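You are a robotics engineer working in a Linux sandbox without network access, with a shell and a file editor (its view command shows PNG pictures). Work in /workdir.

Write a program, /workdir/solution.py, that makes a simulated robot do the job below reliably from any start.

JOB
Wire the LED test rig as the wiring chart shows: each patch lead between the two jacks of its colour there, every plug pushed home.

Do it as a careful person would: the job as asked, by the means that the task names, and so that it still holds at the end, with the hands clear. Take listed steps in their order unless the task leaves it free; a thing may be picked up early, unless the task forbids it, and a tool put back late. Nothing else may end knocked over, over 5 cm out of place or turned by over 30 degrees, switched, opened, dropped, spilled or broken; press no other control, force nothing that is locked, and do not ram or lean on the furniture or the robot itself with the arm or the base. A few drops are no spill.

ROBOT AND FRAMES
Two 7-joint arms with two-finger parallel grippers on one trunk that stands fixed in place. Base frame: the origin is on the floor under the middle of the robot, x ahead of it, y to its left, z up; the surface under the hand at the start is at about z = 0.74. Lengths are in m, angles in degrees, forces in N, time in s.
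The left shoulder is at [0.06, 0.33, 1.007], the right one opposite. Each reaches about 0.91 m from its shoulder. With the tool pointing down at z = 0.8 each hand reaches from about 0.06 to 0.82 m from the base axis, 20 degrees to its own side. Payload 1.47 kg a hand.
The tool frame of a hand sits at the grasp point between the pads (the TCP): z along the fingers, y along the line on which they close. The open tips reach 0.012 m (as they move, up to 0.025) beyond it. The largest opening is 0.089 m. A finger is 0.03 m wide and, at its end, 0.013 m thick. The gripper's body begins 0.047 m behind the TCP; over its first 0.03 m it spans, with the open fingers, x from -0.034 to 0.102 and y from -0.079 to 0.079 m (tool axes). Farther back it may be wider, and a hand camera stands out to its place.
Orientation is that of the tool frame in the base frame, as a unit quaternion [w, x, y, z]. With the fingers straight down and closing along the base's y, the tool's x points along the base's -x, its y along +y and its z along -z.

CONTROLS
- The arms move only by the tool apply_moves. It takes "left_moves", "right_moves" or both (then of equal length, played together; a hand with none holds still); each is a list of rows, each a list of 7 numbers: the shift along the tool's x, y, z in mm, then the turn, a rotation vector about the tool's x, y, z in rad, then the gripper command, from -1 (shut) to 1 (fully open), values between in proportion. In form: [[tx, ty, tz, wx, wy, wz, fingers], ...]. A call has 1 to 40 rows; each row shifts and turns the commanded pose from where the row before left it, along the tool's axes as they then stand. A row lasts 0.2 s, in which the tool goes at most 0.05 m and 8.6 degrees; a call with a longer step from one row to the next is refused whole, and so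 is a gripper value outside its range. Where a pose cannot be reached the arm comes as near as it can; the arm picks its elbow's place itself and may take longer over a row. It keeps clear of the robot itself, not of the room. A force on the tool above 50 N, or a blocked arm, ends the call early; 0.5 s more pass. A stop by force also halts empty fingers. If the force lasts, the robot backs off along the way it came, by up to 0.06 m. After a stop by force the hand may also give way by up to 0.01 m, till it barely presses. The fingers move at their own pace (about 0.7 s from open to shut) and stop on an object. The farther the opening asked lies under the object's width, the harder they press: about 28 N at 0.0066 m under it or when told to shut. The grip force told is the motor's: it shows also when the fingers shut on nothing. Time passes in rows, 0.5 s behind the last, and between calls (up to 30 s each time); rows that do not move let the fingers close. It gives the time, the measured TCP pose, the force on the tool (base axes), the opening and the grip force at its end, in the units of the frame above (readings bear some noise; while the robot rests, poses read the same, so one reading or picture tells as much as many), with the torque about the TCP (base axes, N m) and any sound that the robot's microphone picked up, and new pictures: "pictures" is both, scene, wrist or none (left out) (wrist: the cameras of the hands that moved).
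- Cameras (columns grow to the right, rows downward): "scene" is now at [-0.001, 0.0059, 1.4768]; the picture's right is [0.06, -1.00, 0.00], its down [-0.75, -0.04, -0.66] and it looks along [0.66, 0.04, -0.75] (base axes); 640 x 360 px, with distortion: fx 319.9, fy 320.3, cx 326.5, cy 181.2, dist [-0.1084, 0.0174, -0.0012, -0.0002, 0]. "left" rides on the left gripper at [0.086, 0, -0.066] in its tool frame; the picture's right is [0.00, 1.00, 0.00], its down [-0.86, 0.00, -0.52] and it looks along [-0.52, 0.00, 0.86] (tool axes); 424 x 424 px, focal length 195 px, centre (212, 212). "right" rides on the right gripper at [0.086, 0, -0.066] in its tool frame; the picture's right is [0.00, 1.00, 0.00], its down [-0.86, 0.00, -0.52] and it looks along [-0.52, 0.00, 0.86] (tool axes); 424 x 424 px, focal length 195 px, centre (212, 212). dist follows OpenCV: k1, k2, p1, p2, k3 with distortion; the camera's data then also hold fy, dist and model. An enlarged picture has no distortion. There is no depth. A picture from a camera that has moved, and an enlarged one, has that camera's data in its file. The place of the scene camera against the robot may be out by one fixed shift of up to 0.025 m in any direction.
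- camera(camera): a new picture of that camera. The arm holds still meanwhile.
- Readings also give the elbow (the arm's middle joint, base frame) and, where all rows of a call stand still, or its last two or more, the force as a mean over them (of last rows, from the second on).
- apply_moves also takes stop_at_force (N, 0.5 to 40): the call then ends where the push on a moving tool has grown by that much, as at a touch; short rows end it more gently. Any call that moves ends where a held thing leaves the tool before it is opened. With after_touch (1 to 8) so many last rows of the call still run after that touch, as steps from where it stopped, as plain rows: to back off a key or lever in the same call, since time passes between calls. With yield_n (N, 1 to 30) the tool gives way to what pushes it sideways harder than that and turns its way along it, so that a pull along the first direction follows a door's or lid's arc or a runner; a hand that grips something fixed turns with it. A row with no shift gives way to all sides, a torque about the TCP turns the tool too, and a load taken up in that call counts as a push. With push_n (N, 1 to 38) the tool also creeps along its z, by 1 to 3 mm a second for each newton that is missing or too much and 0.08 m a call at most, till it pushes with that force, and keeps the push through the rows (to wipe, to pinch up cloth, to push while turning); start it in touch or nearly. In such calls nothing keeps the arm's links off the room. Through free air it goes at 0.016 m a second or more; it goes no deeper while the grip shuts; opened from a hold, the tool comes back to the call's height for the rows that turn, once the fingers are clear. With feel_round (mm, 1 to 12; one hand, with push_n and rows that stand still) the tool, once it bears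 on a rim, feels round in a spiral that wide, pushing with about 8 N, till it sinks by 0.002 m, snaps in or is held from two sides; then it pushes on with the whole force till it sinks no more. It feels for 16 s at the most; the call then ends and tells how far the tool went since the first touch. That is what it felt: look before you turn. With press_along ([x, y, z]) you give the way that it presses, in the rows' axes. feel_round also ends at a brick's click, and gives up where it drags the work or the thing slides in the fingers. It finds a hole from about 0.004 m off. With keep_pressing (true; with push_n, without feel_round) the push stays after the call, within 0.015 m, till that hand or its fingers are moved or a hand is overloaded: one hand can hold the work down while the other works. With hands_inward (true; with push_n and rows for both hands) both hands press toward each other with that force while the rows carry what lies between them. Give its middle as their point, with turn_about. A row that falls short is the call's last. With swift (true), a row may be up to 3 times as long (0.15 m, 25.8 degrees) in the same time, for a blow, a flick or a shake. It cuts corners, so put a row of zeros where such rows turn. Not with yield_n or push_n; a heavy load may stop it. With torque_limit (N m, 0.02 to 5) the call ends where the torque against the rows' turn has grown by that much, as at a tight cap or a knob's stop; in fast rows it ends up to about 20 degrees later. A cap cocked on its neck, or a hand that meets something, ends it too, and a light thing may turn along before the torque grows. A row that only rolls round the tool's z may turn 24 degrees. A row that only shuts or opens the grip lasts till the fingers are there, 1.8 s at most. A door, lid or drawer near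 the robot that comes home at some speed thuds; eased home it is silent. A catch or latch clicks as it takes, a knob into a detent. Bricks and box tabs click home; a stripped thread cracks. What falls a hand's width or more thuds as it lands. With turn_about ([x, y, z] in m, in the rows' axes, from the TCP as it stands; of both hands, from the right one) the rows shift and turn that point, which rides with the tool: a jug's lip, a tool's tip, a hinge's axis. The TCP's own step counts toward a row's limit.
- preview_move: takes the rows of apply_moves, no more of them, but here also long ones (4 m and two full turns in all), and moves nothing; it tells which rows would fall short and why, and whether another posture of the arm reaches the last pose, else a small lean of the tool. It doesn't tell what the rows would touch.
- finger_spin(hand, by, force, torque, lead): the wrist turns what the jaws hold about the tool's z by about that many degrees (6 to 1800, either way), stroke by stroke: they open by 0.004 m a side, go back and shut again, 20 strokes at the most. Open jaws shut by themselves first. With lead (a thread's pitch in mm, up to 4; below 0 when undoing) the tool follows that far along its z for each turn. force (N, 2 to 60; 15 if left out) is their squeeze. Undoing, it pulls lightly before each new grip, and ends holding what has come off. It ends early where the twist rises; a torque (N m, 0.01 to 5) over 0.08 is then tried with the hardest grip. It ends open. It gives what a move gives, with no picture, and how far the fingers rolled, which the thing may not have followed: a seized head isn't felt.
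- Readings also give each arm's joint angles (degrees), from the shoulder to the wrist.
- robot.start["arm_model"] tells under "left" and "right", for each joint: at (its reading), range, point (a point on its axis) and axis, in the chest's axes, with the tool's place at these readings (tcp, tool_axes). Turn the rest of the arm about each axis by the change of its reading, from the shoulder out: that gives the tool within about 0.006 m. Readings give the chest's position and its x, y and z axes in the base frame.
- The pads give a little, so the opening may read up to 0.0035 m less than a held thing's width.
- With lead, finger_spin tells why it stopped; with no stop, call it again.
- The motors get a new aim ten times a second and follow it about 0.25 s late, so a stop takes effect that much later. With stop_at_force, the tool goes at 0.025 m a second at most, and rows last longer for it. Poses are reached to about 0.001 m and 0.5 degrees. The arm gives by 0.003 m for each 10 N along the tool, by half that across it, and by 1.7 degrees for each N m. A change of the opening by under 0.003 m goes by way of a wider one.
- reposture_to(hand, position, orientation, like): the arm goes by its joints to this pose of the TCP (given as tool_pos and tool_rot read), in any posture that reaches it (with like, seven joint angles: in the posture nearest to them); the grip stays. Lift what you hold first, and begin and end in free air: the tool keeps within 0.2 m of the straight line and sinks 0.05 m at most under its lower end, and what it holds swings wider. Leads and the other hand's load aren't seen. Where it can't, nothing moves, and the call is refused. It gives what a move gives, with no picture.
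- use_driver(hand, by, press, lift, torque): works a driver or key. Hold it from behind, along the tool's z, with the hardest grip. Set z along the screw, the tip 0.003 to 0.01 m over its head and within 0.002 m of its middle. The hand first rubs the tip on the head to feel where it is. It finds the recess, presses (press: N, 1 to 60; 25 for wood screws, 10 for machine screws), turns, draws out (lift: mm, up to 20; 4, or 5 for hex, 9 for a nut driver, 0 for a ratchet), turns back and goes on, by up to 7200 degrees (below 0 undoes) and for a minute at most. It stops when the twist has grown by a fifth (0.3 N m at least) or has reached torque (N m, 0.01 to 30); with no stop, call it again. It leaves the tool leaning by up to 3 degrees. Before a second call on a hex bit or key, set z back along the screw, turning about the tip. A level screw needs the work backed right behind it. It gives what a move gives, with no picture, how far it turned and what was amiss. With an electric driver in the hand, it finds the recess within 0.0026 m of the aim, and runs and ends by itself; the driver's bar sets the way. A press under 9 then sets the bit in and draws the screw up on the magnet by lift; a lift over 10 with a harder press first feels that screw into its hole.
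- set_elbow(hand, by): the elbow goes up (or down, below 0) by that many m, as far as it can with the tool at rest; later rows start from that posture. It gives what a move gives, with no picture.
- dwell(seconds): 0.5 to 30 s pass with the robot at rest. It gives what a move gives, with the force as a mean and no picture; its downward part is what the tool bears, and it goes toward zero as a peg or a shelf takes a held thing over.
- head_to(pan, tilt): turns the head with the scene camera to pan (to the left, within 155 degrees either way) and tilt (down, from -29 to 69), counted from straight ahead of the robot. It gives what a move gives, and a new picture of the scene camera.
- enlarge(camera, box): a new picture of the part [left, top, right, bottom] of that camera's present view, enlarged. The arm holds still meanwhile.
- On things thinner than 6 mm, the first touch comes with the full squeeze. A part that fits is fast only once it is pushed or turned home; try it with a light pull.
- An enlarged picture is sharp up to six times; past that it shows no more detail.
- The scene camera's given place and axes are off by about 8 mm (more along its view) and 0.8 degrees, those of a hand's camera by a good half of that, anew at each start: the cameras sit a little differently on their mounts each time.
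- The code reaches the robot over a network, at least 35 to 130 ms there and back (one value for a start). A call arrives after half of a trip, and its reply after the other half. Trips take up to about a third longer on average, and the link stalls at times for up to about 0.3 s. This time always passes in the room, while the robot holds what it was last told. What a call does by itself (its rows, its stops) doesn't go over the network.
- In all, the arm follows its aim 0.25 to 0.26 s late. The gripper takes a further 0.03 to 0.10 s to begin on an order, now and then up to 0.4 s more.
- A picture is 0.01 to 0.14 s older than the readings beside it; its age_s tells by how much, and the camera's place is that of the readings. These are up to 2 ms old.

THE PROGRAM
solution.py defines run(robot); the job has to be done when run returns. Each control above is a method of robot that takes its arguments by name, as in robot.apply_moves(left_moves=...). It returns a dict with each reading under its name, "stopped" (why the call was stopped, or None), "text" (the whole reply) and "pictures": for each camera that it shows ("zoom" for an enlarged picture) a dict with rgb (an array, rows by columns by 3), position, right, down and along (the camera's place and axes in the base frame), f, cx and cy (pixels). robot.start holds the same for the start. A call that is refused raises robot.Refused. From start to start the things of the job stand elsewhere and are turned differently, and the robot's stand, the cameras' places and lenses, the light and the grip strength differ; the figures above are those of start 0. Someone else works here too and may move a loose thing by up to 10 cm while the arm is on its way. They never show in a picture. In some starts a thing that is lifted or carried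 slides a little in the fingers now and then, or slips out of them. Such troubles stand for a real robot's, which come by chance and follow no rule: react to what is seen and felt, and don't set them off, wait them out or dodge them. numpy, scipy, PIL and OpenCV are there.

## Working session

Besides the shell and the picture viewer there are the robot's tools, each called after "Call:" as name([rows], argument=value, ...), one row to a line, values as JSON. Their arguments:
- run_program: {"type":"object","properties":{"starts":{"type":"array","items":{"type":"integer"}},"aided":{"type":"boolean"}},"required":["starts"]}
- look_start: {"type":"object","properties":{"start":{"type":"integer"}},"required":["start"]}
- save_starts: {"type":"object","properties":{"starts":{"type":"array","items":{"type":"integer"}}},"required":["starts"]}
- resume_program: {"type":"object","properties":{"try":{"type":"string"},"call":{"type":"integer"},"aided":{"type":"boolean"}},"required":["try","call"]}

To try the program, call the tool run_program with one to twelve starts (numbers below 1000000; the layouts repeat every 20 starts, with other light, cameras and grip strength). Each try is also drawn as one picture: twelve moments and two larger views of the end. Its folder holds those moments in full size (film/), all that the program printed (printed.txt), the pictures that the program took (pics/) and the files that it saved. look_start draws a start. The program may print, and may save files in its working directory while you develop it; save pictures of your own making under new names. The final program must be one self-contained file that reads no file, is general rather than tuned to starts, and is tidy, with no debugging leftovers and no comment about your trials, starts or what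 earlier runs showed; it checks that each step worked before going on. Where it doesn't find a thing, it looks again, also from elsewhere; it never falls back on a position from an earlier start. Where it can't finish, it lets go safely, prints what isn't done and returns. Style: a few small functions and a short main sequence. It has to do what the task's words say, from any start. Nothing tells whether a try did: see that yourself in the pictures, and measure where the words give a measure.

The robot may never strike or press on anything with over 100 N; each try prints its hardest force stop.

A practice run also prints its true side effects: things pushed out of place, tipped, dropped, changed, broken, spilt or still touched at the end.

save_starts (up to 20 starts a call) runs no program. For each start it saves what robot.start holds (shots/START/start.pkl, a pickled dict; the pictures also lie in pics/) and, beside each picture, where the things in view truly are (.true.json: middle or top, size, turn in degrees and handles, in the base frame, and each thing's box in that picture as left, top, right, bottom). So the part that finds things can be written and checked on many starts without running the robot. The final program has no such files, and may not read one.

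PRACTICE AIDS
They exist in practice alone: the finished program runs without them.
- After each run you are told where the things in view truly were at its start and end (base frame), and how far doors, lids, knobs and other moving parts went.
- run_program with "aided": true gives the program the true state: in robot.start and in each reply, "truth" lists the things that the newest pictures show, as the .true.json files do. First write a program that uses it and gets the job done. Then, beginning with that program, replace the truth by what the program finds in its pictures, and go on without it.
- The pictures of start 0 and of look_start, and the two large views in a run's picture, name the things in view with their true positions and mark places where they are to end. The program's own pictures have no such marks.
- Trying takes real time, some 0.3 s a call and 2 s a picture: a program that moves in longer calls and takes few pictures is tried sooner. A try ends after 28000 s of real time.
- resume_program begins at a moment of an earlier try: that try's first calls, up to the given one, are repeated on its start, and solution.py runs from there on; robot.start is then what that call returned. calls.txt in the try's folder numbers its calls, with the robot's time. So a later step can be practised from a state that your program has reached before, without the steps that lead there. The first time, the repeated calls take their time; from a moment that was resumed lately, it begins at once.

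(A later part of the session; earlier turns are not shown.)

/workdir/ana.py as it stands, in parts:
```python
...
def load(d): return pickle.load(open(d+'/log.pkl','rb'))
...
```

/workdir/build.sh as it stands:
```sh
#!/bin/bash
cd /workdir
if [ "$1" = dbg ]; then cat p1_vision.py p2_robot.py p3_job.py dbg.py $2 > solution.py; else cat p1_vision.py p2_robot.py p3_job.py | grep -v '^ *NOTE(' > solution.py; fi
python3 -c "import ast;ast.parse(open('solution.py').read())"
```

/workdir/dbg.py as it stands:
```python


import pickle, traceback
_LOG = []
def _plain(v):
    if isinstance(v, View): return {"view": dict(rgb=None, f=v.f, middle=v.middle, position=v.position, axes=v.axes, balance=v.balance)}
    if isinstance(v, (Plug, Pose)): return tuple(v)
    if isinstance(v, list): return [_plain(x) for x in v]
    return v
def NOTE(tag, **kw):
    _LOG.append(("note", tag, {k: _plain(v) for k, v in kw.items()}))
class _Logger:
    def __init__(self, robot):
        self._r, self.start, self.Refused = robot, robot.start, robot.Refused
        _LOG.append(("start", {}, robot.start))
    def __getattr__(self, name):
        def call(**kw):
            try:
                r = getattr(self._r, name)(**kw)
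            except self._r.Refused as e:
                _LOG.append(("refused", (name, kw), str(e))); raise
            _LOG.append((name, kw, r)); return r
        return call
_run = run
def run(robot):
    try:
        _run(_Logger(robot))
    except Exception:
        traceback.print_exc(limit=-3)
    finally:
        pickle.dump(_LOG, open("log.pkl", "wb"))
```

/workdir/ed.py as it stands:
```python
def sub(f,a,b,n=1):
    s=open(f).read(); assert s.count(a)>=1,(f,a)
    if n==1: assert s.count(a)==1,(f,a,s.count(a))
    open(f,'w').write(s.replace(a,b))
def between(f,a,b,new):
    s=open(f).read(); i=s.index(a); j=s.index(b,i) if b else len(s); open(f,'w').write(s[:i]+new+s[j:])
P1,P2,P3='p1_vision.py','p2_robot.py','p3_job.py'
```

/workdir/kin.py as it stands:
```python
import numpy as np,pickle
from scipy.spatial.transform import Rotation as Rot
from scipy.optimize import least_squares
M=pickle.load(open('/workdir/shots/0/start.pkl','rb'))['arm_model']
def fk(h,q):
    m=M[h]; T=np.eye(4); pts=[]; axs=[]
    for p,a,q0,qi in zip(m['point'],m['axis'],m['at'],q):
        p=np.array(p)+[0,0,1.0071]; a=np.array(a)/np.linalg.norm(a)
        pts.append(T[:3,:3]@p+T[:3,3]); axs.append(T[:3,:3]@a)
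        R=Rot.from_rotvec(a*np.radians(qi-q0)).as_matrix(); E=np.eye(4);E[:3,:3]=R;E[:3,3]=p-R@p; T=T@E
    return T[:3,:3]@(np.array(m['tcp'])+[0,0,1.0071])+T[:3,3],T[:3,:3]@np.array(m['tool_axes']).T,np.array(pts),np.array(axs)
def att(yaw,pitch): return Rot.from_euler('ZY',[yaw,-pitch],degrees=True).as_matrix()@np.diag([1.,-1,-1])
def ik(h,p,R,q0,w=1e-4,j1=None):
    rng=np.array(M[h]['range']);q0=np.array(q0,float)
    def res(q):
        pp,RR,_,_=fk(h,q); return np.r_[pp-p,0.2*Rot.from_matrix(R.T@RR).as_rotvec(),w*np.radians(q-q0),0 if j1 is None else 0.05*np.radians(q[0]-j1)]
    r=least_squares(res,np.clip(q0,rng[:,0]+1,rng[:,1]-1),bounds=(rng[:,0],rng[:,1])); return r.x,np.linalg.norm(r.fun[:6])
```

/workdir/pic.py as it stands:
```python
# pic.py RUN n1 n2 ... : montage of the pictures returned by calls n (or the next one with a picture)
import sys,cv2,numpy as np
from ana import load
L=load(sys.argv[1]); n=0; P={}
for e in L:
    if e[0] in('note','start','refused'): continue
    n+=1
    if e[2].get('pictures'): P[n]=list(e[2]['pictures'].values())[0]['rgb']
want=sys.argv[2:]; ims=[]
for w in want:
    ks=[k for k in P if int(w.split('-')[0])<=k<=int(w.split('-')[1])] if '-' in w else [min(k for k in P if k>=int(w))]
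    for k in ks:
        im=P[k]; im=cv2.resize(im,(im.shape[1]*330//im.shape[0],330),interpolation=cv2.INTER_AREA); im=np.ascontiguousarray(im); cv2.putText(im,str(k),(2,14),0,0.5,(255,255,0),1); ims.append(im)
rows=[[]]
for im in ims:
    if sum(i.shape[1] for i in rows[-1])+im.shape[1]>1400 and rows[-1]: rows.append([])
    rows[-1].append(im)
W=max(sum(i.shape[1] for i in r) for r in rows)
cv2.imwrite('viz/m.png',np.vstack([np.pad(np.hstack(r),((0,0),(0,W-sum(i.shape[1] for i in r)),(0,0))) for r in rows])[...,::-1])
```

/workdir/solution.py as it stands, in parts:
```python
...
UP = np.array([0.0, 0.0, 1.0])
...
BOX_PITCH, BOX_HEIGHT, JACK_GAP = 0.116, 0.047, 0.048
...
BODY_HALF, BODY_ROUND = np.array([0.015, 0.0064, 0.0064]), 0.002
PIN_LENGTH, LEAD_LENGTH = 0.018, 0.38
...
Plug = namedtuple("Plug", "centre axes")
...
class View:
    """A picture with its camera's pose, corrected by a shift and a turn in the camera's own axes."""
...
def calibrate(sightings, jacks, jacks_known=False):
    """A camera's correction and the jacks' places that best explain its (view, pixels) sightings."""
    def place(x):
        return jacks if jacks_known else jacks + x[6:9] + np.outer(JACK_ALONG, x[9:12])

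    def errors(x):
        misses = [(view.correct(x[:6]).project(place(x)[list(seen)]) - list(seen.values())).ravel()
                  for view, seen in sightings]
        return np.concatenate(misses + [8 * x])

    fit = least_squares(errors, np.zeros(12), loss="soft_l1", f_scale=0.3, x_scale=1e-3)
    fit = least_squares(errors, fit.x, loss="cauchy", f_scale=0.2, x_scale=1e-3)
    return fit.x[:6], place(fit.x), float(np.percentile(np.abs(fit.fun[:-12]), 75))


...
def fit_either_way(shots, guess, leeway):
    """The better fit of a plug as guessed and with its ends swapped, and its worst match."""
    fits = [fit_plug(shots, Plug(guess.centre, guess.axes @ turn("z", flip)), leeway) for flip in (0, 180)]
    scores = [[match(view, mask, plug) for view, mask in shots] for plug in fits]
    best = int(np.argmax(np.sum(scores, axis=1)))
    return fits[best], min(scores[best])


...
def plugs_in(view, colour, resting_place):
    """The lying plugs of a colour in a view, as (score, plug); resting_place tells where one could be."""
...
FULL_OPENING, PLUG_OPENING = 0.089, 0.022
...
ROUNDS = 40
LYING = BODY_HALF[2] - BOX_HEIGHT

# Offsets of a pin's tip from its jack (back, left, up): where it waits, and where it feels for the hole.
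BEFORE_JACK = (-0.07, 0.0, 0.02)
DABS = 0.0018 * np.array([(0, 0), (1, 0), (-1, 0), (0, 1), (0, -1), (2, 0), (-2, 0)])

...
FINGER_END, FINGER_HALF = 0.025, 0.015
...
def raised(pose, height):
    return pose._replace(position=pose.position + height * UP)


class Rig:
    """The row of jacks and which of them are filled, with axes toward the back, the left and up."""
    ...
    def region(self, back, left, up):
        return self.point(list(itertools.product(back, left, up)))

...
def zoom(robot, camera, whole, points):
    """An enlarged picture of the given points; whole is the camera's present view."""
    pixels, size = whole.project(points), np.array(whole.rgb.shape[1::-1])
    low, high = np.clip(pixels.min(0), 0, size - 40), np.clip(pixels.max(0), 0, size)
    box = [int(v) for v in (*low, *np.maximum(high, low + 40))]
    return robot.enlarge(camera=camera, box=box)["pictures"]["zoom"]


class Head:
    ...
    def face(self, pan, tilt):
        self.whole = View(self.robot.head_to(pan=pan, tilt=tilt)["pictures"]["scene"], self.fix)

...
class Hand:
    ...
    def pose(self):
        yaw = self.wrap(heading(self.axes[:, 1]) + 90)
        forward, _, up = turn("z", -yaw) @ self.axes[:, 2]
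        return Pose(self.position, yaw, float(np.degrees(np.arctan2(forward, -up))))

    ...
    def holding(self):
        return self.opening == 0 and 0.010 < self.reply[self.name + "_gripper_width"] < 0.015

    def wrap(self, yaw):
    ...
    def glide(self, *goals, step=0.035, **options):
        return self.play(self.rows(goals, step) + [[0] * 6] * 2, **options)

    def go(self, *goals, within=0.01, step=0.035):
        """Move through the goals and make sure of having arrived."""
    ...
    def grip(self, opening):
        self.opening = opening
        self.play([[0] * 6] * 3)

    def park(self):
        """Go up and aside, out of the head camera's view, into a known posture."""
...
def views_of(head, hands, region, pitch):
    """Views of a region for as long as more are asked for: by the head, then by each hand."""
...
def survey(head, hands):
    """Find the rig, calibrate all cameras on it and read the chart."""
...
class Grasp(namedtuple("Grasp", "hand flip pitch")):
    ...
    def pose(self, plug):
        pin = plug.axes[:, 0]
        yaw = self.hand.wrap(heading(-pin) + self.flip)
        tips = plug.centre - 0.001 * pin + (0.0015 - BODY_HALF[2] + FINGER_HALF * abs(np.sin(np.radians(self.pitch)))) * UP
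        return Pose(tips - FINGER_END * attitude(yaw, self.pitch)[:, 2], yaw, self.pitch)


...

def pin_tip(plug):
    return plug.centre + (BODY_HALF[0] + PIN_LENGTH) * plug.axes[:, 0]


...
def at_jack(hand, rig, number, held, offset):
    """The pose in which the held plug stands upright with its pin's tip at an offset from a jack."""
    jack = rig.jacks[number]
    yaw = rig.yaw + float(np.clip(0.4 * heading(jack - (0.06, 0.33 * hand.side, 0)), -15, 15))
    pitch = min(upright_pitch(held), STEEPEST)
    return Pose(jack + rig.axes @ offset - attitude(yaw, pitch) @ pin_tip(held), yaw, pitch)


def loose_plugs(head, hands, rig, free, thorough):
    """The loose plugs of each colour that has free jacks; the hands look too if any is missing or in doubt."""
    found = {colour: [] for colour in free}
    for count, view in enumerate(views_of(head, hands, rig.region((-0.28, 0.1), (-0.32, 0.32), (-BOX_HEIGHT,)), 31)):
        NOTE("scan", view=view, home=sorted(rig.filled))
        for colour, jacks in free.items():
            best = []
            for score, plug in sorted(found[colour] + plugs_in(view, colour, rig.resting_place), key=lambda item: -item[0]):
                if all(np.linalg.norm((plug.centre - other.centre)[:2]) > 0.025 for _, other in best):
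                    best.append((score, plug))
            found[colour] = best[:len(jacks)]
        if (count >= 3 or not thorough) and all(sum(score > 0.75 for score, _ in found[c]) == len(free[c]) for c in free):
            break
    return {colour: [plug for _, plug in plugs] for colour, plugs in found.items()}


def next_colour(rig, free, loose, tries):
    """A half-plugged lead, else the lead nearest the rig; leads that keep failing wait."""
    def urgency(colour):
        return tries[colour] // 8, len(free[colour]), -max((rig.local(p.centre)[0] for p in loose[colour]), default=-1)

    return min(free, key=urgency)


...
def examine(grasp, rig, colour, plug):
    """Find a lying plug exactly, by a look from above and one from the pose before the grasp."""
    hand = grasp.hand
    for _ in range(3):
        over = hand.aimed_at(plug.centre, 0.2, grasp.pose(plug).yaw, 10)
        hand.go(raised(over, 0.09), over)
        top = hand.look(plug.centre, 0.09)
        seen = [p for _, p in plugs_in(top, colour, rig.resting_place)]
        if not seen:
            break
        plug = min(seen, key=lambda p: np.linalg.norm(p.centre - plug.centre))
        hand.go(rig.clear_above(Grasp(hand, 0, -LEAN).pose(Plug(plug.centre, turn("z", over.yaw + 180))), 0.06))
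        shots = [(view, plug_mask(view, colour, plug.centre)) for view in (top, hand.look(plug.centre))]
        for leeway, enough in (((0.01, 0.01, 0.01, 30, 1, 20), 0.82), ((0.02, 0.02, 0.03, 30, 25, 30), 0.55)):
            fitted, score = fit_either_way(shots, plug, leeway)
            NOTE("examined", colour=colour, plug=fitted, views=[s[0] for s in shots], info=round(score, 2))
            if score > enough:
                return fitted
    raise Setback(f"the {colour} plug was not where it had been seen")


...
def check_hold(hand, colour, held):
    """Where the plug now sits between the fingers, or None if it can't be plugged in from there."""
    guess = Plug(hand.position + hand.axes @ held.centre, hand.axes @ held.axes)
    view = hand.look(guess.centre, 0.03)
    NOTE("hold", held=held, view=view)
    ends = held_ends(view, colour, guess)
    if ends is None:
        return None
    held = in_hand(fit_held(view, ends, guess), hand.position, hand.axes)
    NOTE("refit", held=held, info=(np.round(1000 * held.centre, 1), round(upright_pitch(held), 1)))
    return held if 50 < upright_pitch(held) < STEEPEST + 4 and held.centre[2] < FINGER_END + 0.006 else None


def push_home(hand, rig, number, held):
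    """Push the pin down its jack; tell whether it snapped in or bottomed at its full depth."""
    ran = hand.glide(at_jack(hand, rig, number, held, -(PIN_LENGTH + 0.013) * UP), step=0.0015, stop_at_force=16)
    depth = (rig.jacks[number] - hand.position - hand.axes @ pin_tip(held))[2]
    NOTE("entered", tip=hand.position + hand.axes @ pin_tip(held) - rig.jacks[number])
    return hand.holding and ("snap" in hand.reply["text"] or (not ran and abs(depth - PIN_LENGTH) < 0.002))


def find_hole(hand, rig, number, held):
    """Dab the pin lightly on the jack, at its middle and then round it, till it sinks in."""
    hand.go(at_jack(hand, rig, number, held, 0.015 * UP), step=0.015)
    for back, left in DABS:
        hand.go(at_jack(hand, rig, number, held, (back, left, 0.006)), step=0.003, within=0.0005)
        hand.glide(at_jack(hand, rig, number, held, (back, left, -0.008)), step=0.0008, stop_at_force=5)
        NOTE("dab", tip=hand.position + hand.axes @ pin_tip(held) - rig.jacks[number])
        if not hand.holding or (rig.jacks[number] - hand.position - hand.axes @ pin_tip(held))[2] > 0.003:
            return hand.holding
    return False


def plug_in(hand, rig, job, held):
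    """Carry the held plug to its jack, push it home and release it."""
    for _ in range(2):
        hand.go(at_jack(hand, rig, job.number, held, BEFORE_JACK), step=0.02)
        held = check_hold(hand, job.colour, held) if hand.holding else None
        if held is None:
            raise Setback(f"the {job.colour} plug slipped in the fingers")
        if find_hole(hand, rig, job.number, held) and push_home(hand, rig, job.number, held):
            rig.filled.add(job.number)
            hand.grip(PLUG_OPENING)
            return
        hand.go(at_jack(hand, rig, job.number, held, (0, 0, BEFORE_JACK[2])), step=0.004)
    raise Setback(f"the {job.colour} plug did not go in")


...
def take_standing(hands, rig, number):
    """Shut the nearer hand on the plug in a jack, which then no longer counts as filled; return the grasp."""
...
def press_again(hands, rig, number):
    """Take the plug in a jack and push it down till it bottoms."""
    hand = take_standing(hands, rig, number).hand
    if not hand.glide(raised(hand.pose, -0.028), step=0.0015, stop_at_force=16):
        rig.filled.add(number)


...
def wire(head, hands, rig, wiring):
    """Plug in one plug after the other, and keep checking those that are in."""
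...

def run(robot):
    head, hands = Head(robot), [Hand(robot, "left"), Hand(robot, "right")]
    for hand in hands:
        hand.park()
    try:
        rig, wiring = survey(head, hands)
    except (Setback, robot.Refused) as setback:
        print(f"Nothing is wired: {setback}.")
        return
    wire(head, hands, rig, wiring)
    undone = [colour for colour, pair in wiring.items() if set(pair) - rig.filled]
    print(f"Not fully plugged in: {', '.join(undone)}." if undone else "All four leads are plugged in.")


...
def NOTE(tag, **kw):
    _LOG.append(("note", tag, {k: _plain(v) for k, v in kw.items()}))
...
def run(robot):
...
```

View /workdir/viz/m.png

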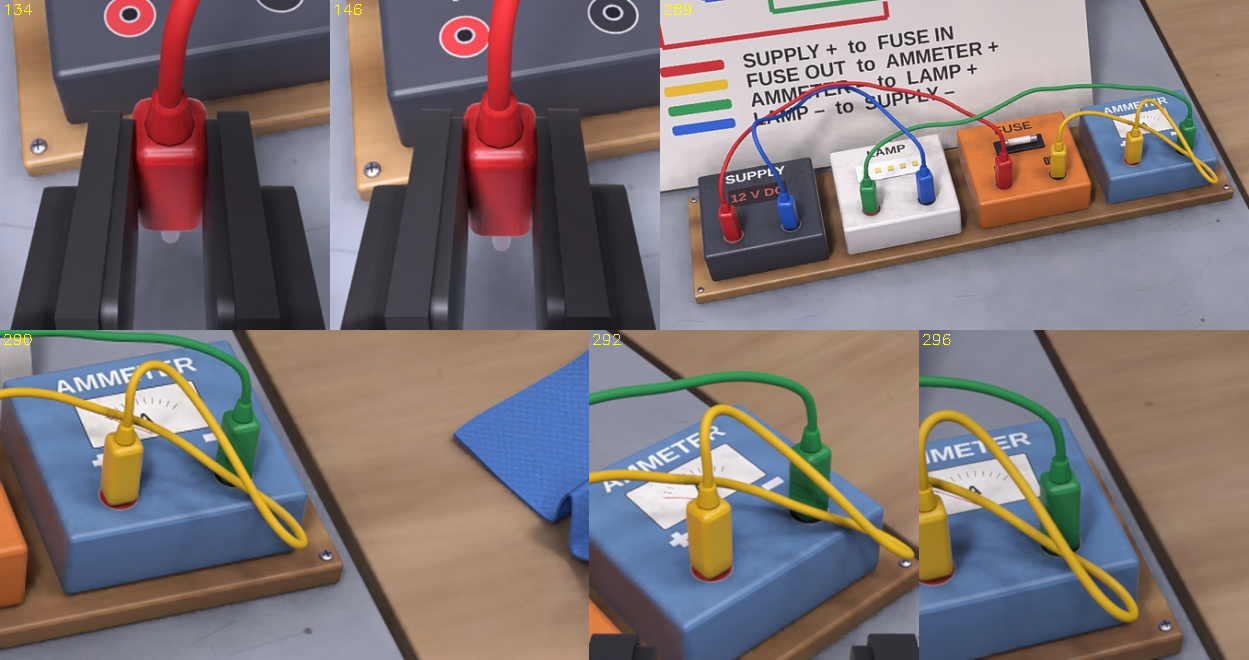

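```bash
cd /workdir && cat > tr.py <<'EOF'
import sys,numpy as np
from ana import load
np.set_printoptions(precision=1,suppress=True,linewidth=220)
d,a,b,col=sys.argv[1],int(sys.argv[2]),int(sys.argv[3]),sys.argv[4]; n=0
for e in load(d):
    if e[0] in('note','start','refused'): continue
    n+=1
    if a<=n<=b and e[0]=='apply_moves':
        h='left' if 'left_moves' in e[1] else 'right'; r=e[2]
        print(n,h[0],np.round(np.array(r[h+'_tool_pos'])*1000,1),r[h+'_ft_force'],r[h+'_gripper_width'],(r['stopped'] or '')[:18],'snap' if 'snap' in r['text'] else '',[(np.round(np.array(t['centre'])*1000).tolist(),t.get('tilt')) for t in r.get('truth',[]) if t['name']==col+' banana plug'])
EOF
python3 tr.py runs/022_start14 330 364 yellow | cut -c1-200;  python3 tr.py runs/022_start14 408 415 yellow| cut -c1-200; python3 pic.py runs/022_start14 340-357 391-393
```

```text
331 l [ 622.  -110.8  846. ] [0.3, 0.3, 0.3] 0.0133   [([646.0, -117.0, 826.0], 1), ([417.0, -263.0, 746.0], 90)]
332 l [ 622.  -110.6  836.4] [0.0, 0.8, 0.1] 0.0133   [([646.0, -117.0, 817.0], 0), ([417.0, -263.0, 746.0], 90)]
333 l [ 621.8 -110.7  837.5] [0.4, -0.4, -0.1] 0.0133   [([645.0, -117.0, 818.0], 1), ([417.0, -263.0, 746.0], 90)]
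334 l [ 622.2 -110.6  825.4] [2.2, 0.0, 2.9] 0.0133   [([646.0, -117.0, 806.0], 0), ([417.0, -263.0, 746.0], 90)]
335 l [ 622.5 -110.5  825. ] [3.5, 0.8, 4.4] 0.0133   [([646.0, -117.0, 805.0], 0), ([417.0, -263.0, 746.0], 90)]
336 l [ 622.5 -110.5  825. ] [0.6, 0.4, -0.1] 0.0222   [([645.0, -118.0, 806.0], 3), ([417.0, -263.0, 746.0], 90)]
337 l [542.2 -89.2 860.4] [0.3, 0.2, 0.0] 0.0222   [([645.0, -118.0, 806.0], 3), ([417.0, -263.0, 746.0], 90)]
338 l [461.1 165.5 990.4] [-0.3, 0.7, 0.3] 0.0222   [([645.0, -118.0, 806.0], 3), ([417.0, -263.0, 746.0], 90)]
342 r [ 476.5 -284.3  947.6] [0.3, -0.1, -0.1] 0.0217   [([645.0, -118.0, 806.0], 3), ([417.0, -263.0, 746.0], 90)]
344 r [ 429.1 -351.2  988.6] [0.2, -1.1, 0.5] 0.0217   [([645.0, -118.0, 806.0], 3), ([417.0, -263.0, 746.0], 90)]
346 r [ 431.7 -163.4  946.6] [-0.5, 1.3, -0.4] 0.0217   [([645.0, -118.0, 806.0], 3), ([417.0, -263.0, 746.0], 90)]
348 r [ 405.2 -291.3  991. ] [0.0, -0.8, -0.4] 0.0217   [([645.0, -118.0, 806.0], 3), ([417.0, -263.0, 746.0], 90)]
350 l [479.4  47.7 946.1] [-1.0, 0.1, 0.4] 0.0222   [([645.0, -118.0, 806.0], 3), ([417.0, -263.0, 746.0], 90)]
352 l [427.8 233.6 992. ] [-1.1, -0.4, -0.3] 0.0222   [([645.0, -118.0, 806.0], 3), ([417.0, -263.0, 746.0], 90)]
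354 l [431.3 -74.4 946.4] [-0.1, -0.6, -0.2] 0.0222   [([645.0, -118.0, 806.0], 3), ([417.0, -263.0, 746.0], 90)]
356 l [407.4 173.7 989.5] [-0.8, -0.1, -0.5] 0.0222   [([645.0, -118.0, 806.0], 3), ([417.0, -263.0, 746.0], 90)]
358 r [ 552.7 -122.9  822.9] [0.0, 0.7, -0.1] 0.0217   [([645.0, -118.0, 806.0], 3), ([417.0, -263.0, 746.0], 90)]
359 r [ 621.6 -118.8  823.9] [-0.5, 0.6, 1.5] 0.0217   [([647.0, -118.0, 806.0], 3), ([417.0, -263.0, 746.0], 90)]
360 r [ 621.4 -118.6  824. ] [-0.3, 1.2, 1.2] 0.0136   [([648.0, -116.0, 806.0], 4), ([417.0, -263.0, 746.0], 90)]
361 r [ 621.5 -120.   817.3] [0.5, -0.3, 0.3] 0.0134 stopped in row 13   [([648.0, -117.0, 800.0], 4), ([417.0, -263.0, 746.0], 90)]
362 r [ 621.2 -119.   817.3] [-0.3, -0.1, 0.6] 0.022   [([646.0, -117.0, 800.0], 1), ([417.0, -263.0, 746.0], 90)]
363 r [ 540.7 -129.8  855.1] [-0.6, -0.4, -0.1] 0.022   [([646.0, -117.0, 800.0], 1), ([417.0, -263.0, 746.0], 90)]
364 r [ 461.6 -274.7  989.8] [0.1, 0.7, 1.1] 0.022   [([646.0, -117.0, 800.0], 1), ([417.0, -263.0, 746.0], 90)]
409 r [ 548.6 -119.4  825.5] [0.1, 1.4, -0.8] 0.0218   [([646.0, -117.0, 800.0], 0), ([646.0, -185.0, 795.0], 0)]
410 r [ 624.1 -121.4  822.8] [-0.3, -0.2, 0.0] 0.0218   [([646.0, -117.0, 800.0], 0), ([646.0, -185.0, 795.0], 0)]
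411 r [ 623.8 -120.6  823. ] [-1.0, 2.6, 0.6] 0.0131   [([646.0, -117.0, 800.0], 1), ([646.0, -185.0, 795.0], 0)]
412 r [ 623.8 -120.5  817.2] [0.7, 1.4, 0.0] 0.0131 stopped in row 12  snap [([646.0, -117.0, 795.0], 1), ([646.0, -185.0, 795.0], 0)]
413 r [ 623.5 -122.   816.8] [0.8, 0.0, -0.8] 0.0218   [([646.0, -117.0, 795.0], 1), ([646.0, -185.0, 795.0], 0)]
414 r [ 543.4 -134.   855.4] [-0.1, 0.1, -0.8] 0.0218   [([646.0, -117.0, 795.0], 1), ([646.0, -185.0, 795.0], 0)]
415 r [ 462.2 -275.8  988.9] [0.0, -0.4, 0.6] 0.0218   [([646.0, -117.0, 795.0], 1), ([646.0, -185.0, 795.0], 0)]
```

View /workdir/viz/m.png

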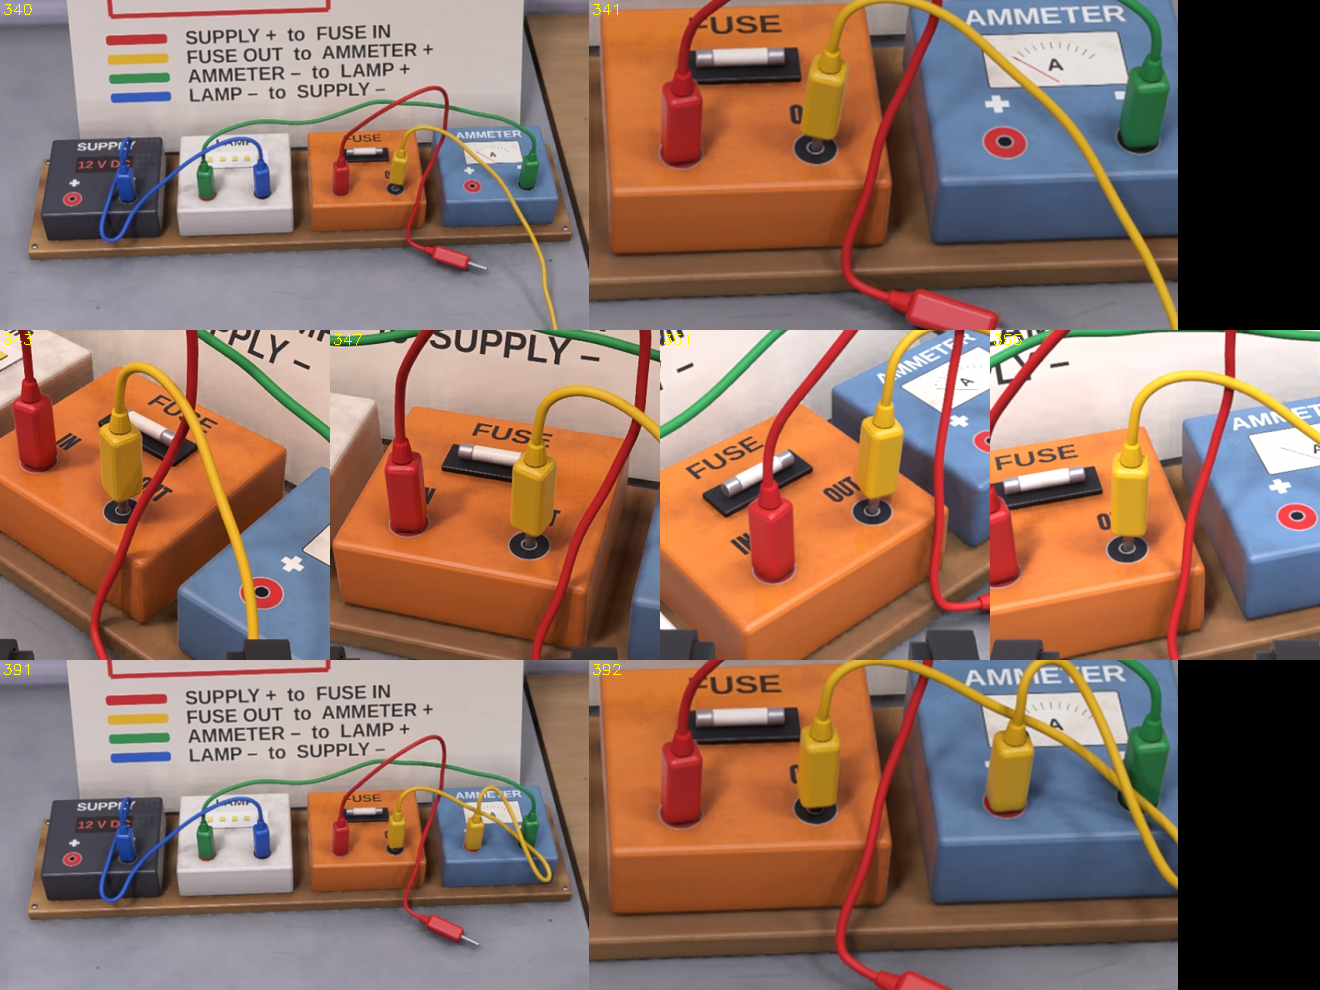

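```bash
cd /workdir && for i in 1_vision 2_robot 3_job; do cp p$i.py old_p${i%%_*}_v5.py; done && cat > e1.py <<'EOF'
from ed import *
sub(P2,'''        return self.opening == 0 and 0.010 < self.reply[self.name + "_gripper_width"] < 0.015
''','''        """Whether the fingers are shut on a plug alone, across its faces or across its corners."""
        width = self.reply[self.name + "_gripper_width"]
        return self.opening == 0 and (0.010 < width < 0.015 or 0.0178 < width < 0.0195)
''')
sub(P3,'''def pin_tip(plug):
''','''def in_room(hand, held):
    return Plug(hand.position + hand.axes @ held.centre, hand.axes @ held.axes)


def pin_tip(plug):
''')
sub(P3,'''    guess = Plug(hand.position + hand.axes @ held.centre, hand.axes @ held.axes)
''','''    guess = in_room(hand, held)
''')
between(P3,'def push_home(','def find_hole(','''def pin_depth(hand, rig, number, held):
    return float((rig.jacks[number] - pin_tip(in_room(hand, held)))[2])


def push_home(hand, goal):
    """Push the held plug down toward a pose till it is stopped; tell whether it was heard to snap in."""
    hand.glide(goal, step=0.0015, stop_at_force=16)
    return hand.holding and "snap" in hand.reply["text"]


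def push_from_higher(hand):
    """Grip a plug in its jack higher up, clear of any cable under the fingers; tell whether it then bottoms."""
    NOTE("event", info="grip higher")
    hand.grip(PLUG_OPENING)
    hand.go(raised(hand.pose, 0.007), step=0.004)
    hand.grip(0.0)
    return hand.holding and (push_home(hand, raised(hand.pose, -0.022)) or bool(hand.reply["stopped"]))


''')
sub(P3,'''        if not hand.holding or (rig.jacks[number] - hand.position - hand.axes @ pin_tip(held))[2] > 0.003:
''','''        if not hand.holding or pin_depth(hand, rig, number, held) > 0.003:
''')
sub(P3,'''        if find_hole(hand, rig, job.number, held) and push_home(hand, rig, job.number, held):
            rig.filled.add(job.number)
            hand.grip(PLUG_OPENING)
            return
''','''        if find_hole(hand, rig, job.number, held):
            snapped = push_home(hand, at_jack(hand, rig, job.number, held, -(PIN_LENGTH + 0.013) * UP))
            NOTE("entered", tip=hand.position + hand.axes @ pin_tip(held) - rig.jacks[job.number])
            nearly = hand.holding and pin_depth(hand, rig, job.number, held) > 0.012
            if snapped or (nearly and push_from_higher(hand)):
                rig.filled.add(job.number)
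                hand.grip(PLUG_OPENING)
                return
''')
sub(P3,'''    """Take the plug in a jack and push it down till it bottoms."""
    hand = take_standing(hands, rig, number).hand
    if not hand.glide(raised(hand.pose, -0.028), step=0.0015, stop_at_force=16):
''','''    """Take the plug in a jack and push it down till it snaps in or bottoms."""
    hand = take_standing(hands, rig, number).hand
    if push_home(hand, raised(hand.pose, -0.028)) or push_from_higher(hand):
''')
sub(P3,'''            fitted, score = fit_either_way(shots, plug, leeway)
''','''            fitted, score = fit_either_way(shots, plug, leeway)
''')
EOF
python3 e1.py; ./build.sh; awk 'length>120{print FILENAME": "FNR": "length": "$0}' solution.py; python3 -c "
import numpy as np; print(np.__version__)
try: print(np.percentile(np.abs(np.zeros(0)),75))
except Exception as e: print(repr(e))"; python3 -m pyflakes solution.py; which pycodestyle flake8 pylint
```

```text
solution.py: 194: 123:             row = sorted((dot for dot in dots if abs((dot[0] - first) @ (-dy, dx)) < 0.01 * length), key=lambda d: d[0][0])
solution.py: 623: 132:         for yaw, pitch, along in ((-135, 20, 0.1), (-90, 25, 0.1), (-80, -15, 0.12), (-45, 40, 0.08), (0, 55, 0.1), (-20, 45, 0.0)):
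solution.py: 666: 123:         tips = plug.centre - 0.001 * pin + (0.0015 - BODY_HALF[2] + FINGER_HALF * abs(np.sin(np.radians(self.pitch)))) * UP
solution.py: 702: 124:             for score, plug in sorted(found[colour] + plugs_in(view, colour, rig.resting_place), key=lambda item: -item[0]):
solution.py: 706: 122:         if (count >= 3 or not thorough) and all(sum(score > 0.75 for score, _ in found[c]) == len(free[c]) for c in free):
solution.py: 957: 121:     arc = [grasp.pose(spot._replace(centre=landing + np.sin(a) * (spot.centre - landing) + np.cos(a) * LEAD_LENGTH * UP))
2.3.5
IndexError('index -1 is out of bounds for axis 0 with size 0')
python3.13: No module named pyflakes
which: no pycodestyle in (/usr/local/sbin:/usr/local/bin:/usr/sbin:/usr/bin:/sbin:/bin)
which: no flake8 in (/usr/local/sbin:/usr/local/bin:/usr/sbin:/usr/bin:/sbin:/bin)
which: no pylint in (/usr/local/sbin:/usr/local/bin:/usr/sbin:/usr/bin:/sbin:/bin)
```

```bash
cd /workdir && cat > e2.py <<'EOF'
from ed import *
sub(P1,'''            row = sorted((dot for dot in dots if abs((dot[0] - first) @ (-dy, dx)) < 0.01 * length), key=lambda d: d[0][0])
''','''            row = [dot for dot in dots if abs((dot[0] - first) @ (-dy, dx)) < 0.01 * length]
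            row.sort(key=lambda dot: dot[0][0])
''')
sub(P1,'''    """A camera's correction and the jacks' places that best explain its (view, pixels) sightings."""
''','''    """The camera's correction and the jacks that best explain (view, pixels) sightings, and the miss in pixels."""
''')
sub(P1,'''    return fit.x[:6], place(fit.x), float(np.percentile(np.abs(fit.fun[:-12]), 75))
''','''    return fit.x[:6], place(fit.x), np.percentile(np.abs(fit.fun[:-12]), 75) if sightings else np.inf
''')
sub(P2,'''        for yaw, pitch, along in ((-135, 20, 0.1), (-90, 25, 0.1), (-80, -15, 0.12), (-45, 40, 0.08), (0, 55, 0.1), (-20, 45, 0.0)):
''','''        for yaw, pitch, along in VIEWPOINTS:
''')
sub(P2,'''LYING = BODY_HALF[2] - BOX_HEIGHT
''','''LYING = BODY_HALF[2] - BOX_HEIGHT

# The left hand's calibration views, as (yaw, pitch, place along the jacks); the right hand's mirror them.
VIEWPOINTS = ((-135, 20, 0.1), (-90, 25, 0.1), (-80, -15, 0.12), (-45, 40, 0.08), (0, 55, 0.1), (-20, 45, 0.0))
''')
sub(P3,'''        tips = plug.centre - 0.001 * pin + (0.0015 - BODY_HALF[2] + FINGER_HALF * abs(np.sin(np.radians(self.pitch)))) * UP
''','''        height = 0.0015 - BODY_HALF[2] + FINGER_HALF * abs(np.sin(np.radians(self.pitch)))
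        tips = plug.centre - 0.001 * pin + height * UP
''')
between(P3,'def loose_plugs(','def next_colour(','''def distinct(sightings):
    """The best of the (score, plug) sightings at each place, the best first."""
    kept = []
    for score, plug in sorted(sightings, key=lambda item: -item[0]):
        if all(np.linalg.norm((plug.centre - other.centre)[:2]) > 0.025 for _, other in kept):
            kept.append((score, plug))
    return kept


def loose_plugs(head, hands, rig, free, thorough):
    """The loose plugs of each colour that has free jacks; the hands look too if any is missing or in doubt."""
    found, bench = {colour: [] for colour in free}, rig.region((-0.28, 0.1), (-0.32, 0.32), (-BOX_HEIGHT,))
    for count, view in enumerate(views_of(head, hands, bench, 31)):
        NOTE("scan", view=view, home=sorted(rig.filled))
        for colour, jacks in free.items():
            found[colour] = distinct(found[colour] + plugs_in(view, colour, rig.resting_place))[:len(jacks)]
        sure = all(sum(score > 0.75 for score, _ in found[colour]) == len(free[colour]) for colour in free)
        if sure and (count >= 3 or not thorough):
            break
    return {colour: [plug for _, plug in plugs] for colour, plugs in found.items()}


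''')
sub(P3,'''    arc = [grasp.pose(spot._replace(centre=landing + np.sin(a) * (spot.centre - landing) + np.cos(a) * LEAD_LENGTH * UP))
           for a in np.radians((0, 25, 50, 75))]
''','''    outward, upward = spot.centre - landing, LEAD_LENGTH * UP
    arc = [grasp.pose(spot._replace(centre=landing + np.sin(angle) * outward + np.cos(angle) * upward))
           for angle in np.radians((0, 25, 50, 75))]
''')
between(P3,'def run(robot):',None,'''def run(robot):
    head, hands = Head(robot), [Hand(robot, "left"), Hand(robot, "right")]
    try:
        for hand in hands:
            hand.park()
        rig, wiring = survey(head, hands)
    except (Setback, robot.Refused) as setback:
        print(f"Nothing is wired: {setback}.")
        return
    wire(head, hands, rig, wiring)
    undone = [colour for colour, pair in wiring.items() if set(pair) - rig.filled]
    print(f"Not fully plugged in: {', '.join(undone)}." if undone else "All four leads are plugged in.")
''')
EOF
python3 e2.py; ./build.sh; awk 'length>120{print FILENAME": "FNR": "length": "$0}' solution.py
cat > mkres.py <<'EOF'
# mkres.py RUN CALL -> res.py : harness that restores the program's knowledge at a call of an earlier try
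import sys,pickle,base64,zlib,numpy as np
from ana import load
d,N=sys.argv[1],int(sys.argv[2]); filled=eval(sys.argv[3]); L=load(d); n=0; learned=[]; scanview=None
start=L[0][2]; pics={k:{a:(b[::4,::4].copy() if a=='rgb' else b) for a,b in v.items()} for k,v in start['pictures'].items()}
keep={k:start[k] for k in ('left_tool_pos','left_tool_rot','right_tool_pos','right_tool_rot')}
last=None; headto=None; sc=None; zoom=None
for e in L:
    if e[0] not in('note','start','refused'):
        n+=1
        if n<=N and e[0]=='head_to': headto=e[1]
        if e[0]=='enlarge': zoom=e[2]['pictures']['zoom']
    if e[0]=='note' and e[1]=='learned': learned.append((e[2]['fix'],e[2]['jacks']))
    if e[0]=='note' and e[1]=='scan' and sc is None:
        v=e[2]['view']['view']; sc=(v['position'],v['axes'],{k:zoom[k] for k in zoom if k!='rgb'})
blob=base64.b64encode(zlib.compress(pickle.dumps(dict(pics=pics,keep=keep,learned=learned,headto=headto,sc=sc,filled=filled)))).decode()
open('res.py','w').write(f'''

import base64, zlib
_S = pickle.loads(zlib.decompress(base64.b64decode("{blob}")))
def _resumed(robot):
    now = robot.start
    robot.start = dict(_S["keep"], pictures=_S["pics"])
    head, hands = Head(robot), [Hand(robot, "left"), Hand(robot, "right")]
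    for hand, (fix, _) in zip(hands, _S["learned"]):
        hand.reply, hand.fix = now, fix
        hand.lens.rgb = np.zeros((424, 424, 3), np.uint8)
    rig = Rig((_S["learned"][0][1] + _S["learned"][1][1]) / 2)
    rig.filled = set(_S["filled"])
    position, axes, told = _S["sc"]
    p0, a0 = View(dict(told, rgb=None)).told
    head.fix = np.concatenate([a0.T @ (position - p0), Rotation.from_matrix(a0.T @ axes).as_rotvec()])
    head.face(**_S["headto"])
    global next_colour
    wire(head, hands, rig, dict(red=[0, 4], yellow=[5, 6], green=[2, 7], blue=[1, 3]))
    print(rig.filled)
_run = _resumed
''')
EOF
python3 ana.py runs/022_start16 360 376 | cut -c1-120; sed -n 368,376p runs/022_start16/calls.txt | cut -c1-150
```

```text
360 app l 3  t655 [577 164 784] F [0 0 1] w21.5 [ 12  28   6 111  -5  41 -15] wz1032
361 app l 3  t656 [577 166 785] F [1 0 0] w21.5 [ 12  28   6 111  -4  41 -16] wz1031
362 app l 7  stop_=5 t658 [577 166 768] F [-1  0  0] w21.5 [ 12  30   6 111  -4  39 -15] wz1015
   # 362 down [-0.4  0.7  1.1]
363 app l 3  t660 [577 166 768] F [0 1 0] w13.3 [ 12  30   6 111  -4  39 -15] wz1015
364 app l 5  t661 [576 165 819] F [0 0 0] w13.3 [ 12  24   7 111  -4  45 -16] wz1066
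365 app l 9  t664 [576 164 844] F [1 1 0] w13.3 [ 12  22   7 109  -4  49 -16] wz1091
366 app l 13  t667 [547 163 790] F [-1  1  2] w13.3 [  5  24  14 118  -9  39 -65] wz1037
367 app l 10  stop_=3 t668 [547 164 781] F [ 1 -1  1] w13.3 [  5  25  14 118 -10  38 -65] wz1028 STOP 6: touch
368 app l 3  t670 [546 165 780] F [0 0 0] w21.9 [  5  25  14 118 -10  38 -65] wz1027
369 app l 7  t672 [547 165 872] F [1 0 0] w21.9 [  3  15  16 115  -5  50 -68] wz1119
370 app l 13  t675 [464 292 991] F [1 1 0] w21.9 [ -4 -13   9 127   2  66 -87] wz1238
371 rep l 0  t677 [ 381  419 1020] F [-1 -1  0] w21.9 [  -6  -29   -8  135   -4   74 -102] wz1267
   # 373 scan
   # 373 job ('yellow', 5)
375 app l 15  t682 [540 144 852] F [0 0 0] w21.9 [  9  14  10 122   9  39 -62] wz1088
368 669.8 s apply_moves
369 671.7 s apply_moves
370 674.9 s apply_moves
371 676.8 s reposture_to
372 676.8 s enlarge
373 677.2 s enlarge
374 678.0 s preview_move
375 682.3 s apply_moves
376 682.4 s enlarge
```

```bash
cd /workdir && python3 mkres.py runs/022_start16 371 '{2,7,0,4,3}' && cat >> res.py <<'EOF'
_nc = next_colour
def next_colour(rig, free, loose, tries):
    return "yellow" if "yellow" in free and tries["yellow"] < 5 else _nc(rig, free, loose, tries)
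EOF
./build.sh dbg res.py; wc -c solution.py
```

```text
177850 solution.py
```

Call:
resume_program(try="runs/022_start16", call=371, aided=true)

```text
start 16: the program ran to its end; ended at 2193 s after 825 calls; force stops 0; side effects: none; picture: runs/023_start16/film.png
truly, at the start (base frame, m): red patch lead middle [0.536, -0.024, 0.743]; red banana plug middle [0.535, 0.169, 0.746], turned -81.0 degrees; red banana plug middle [0.537, -0.216, 0.746], turned -79.0 degrees; yellow patch lead middle [0.446, -0.037, 0.743]; yellow banana plug middle [0.458, 0.155, 0.746], turned -110.0 degrees; yellow banana plug middle [0.434, -0.229, 0.746], turned -83.0 degrees; green patch lead middle [0.584, -0.03, 0.743]; green banana plug middle [0.583, 0.163, 0.746], turned -76.0 degrees; green banana plug middle [0.585, -0.222, 0.746], turned -73.0 degrees; blue patch lead middle [0.492, -0.008, 0.743]; blue banana plug middle [0.493, 0.184, 0.746], turned -109.0 degrees; blue banana plug middle [0.489, -0.201, 0.746], turned -77.0 degrees; heat sink middle [0.545, 0.28, 0.791], turned -90.0 degrees; smoothing capacitor middle [0.465, 0.276, 0.765], turned -90.0 degrees; smoothing capacitor middle [0.465, 0.33, 0.765], turned -90.0 degrees; fuse carrier middle [0.545, 0.333, 0.765], turned -90.0 degrees
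truly, at the end (base frame, m): red patch lead middle [0.649, 0.049, 0.822]; red banana plug middle [0.646, 0.163, 0.795], turned -7.0 degrees; red banana plug middle [0.646, -0.069, 0.795], turned -171.0 degrees; yellow patch lead middle [0.639, -0.196, 0.821]; yellow banana plug middle [0.646, -0.117, 0.795], turned -14.0 degrees; yellow banana plug middle [0.646, -0.185, 0.795], turned -174.0 degrees; green patch lead middle [0.652, -0.094, 0.858]; green banana plug middle [0.646, 0.047, 0.795], turned -14.0 degrees; green banana plug middle [0.646, -0.233, 0.795], turned -176.0 degrees; blue patch lead middle [0.605, 0.029, 0.829]; blue banana plug middle [0.646, -0.001, 0.795], turned 105.0 degrees; blue banana plug middle [0.646, 0.115, 0.795], turned 79.0 degrees; yellow duster middle [0.399, -0.441, 0.761]; square rectifier middle [0.465, 0.384, 0.755], turned -90.0 degrees; smoothing capacitor middle [0.465, 0.33, 0.765], turned -90.0 degrees; cube relay middle [0.545, 0.384, 0.78], turned -90.0 degrees
Trying again: a plug was no longer in its jack.
Trying again: a plug was no longer in its jack.
Trying again: a plug was no longer in its jack.
Trying again: the left hand did not get where it was sent.
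Trying again: the left hand did not get where it was sent.
Trying again: the left hand did not get where it was sent.
Trying again: the blue plug slipped in the fingers.
Trying again: the left hand did not get where it was sent.
Trying again: the left hand did not get where it was sent.
Trying again: the left hand did not get where it was sent.
Trying again: the blue plug could not be taken.
Trying again: the right hand did not get where it was sent.
Trying again: the right hand did not get where it was sent.
{0, 1, 2, 3, 4, 5, 6, 7}
```

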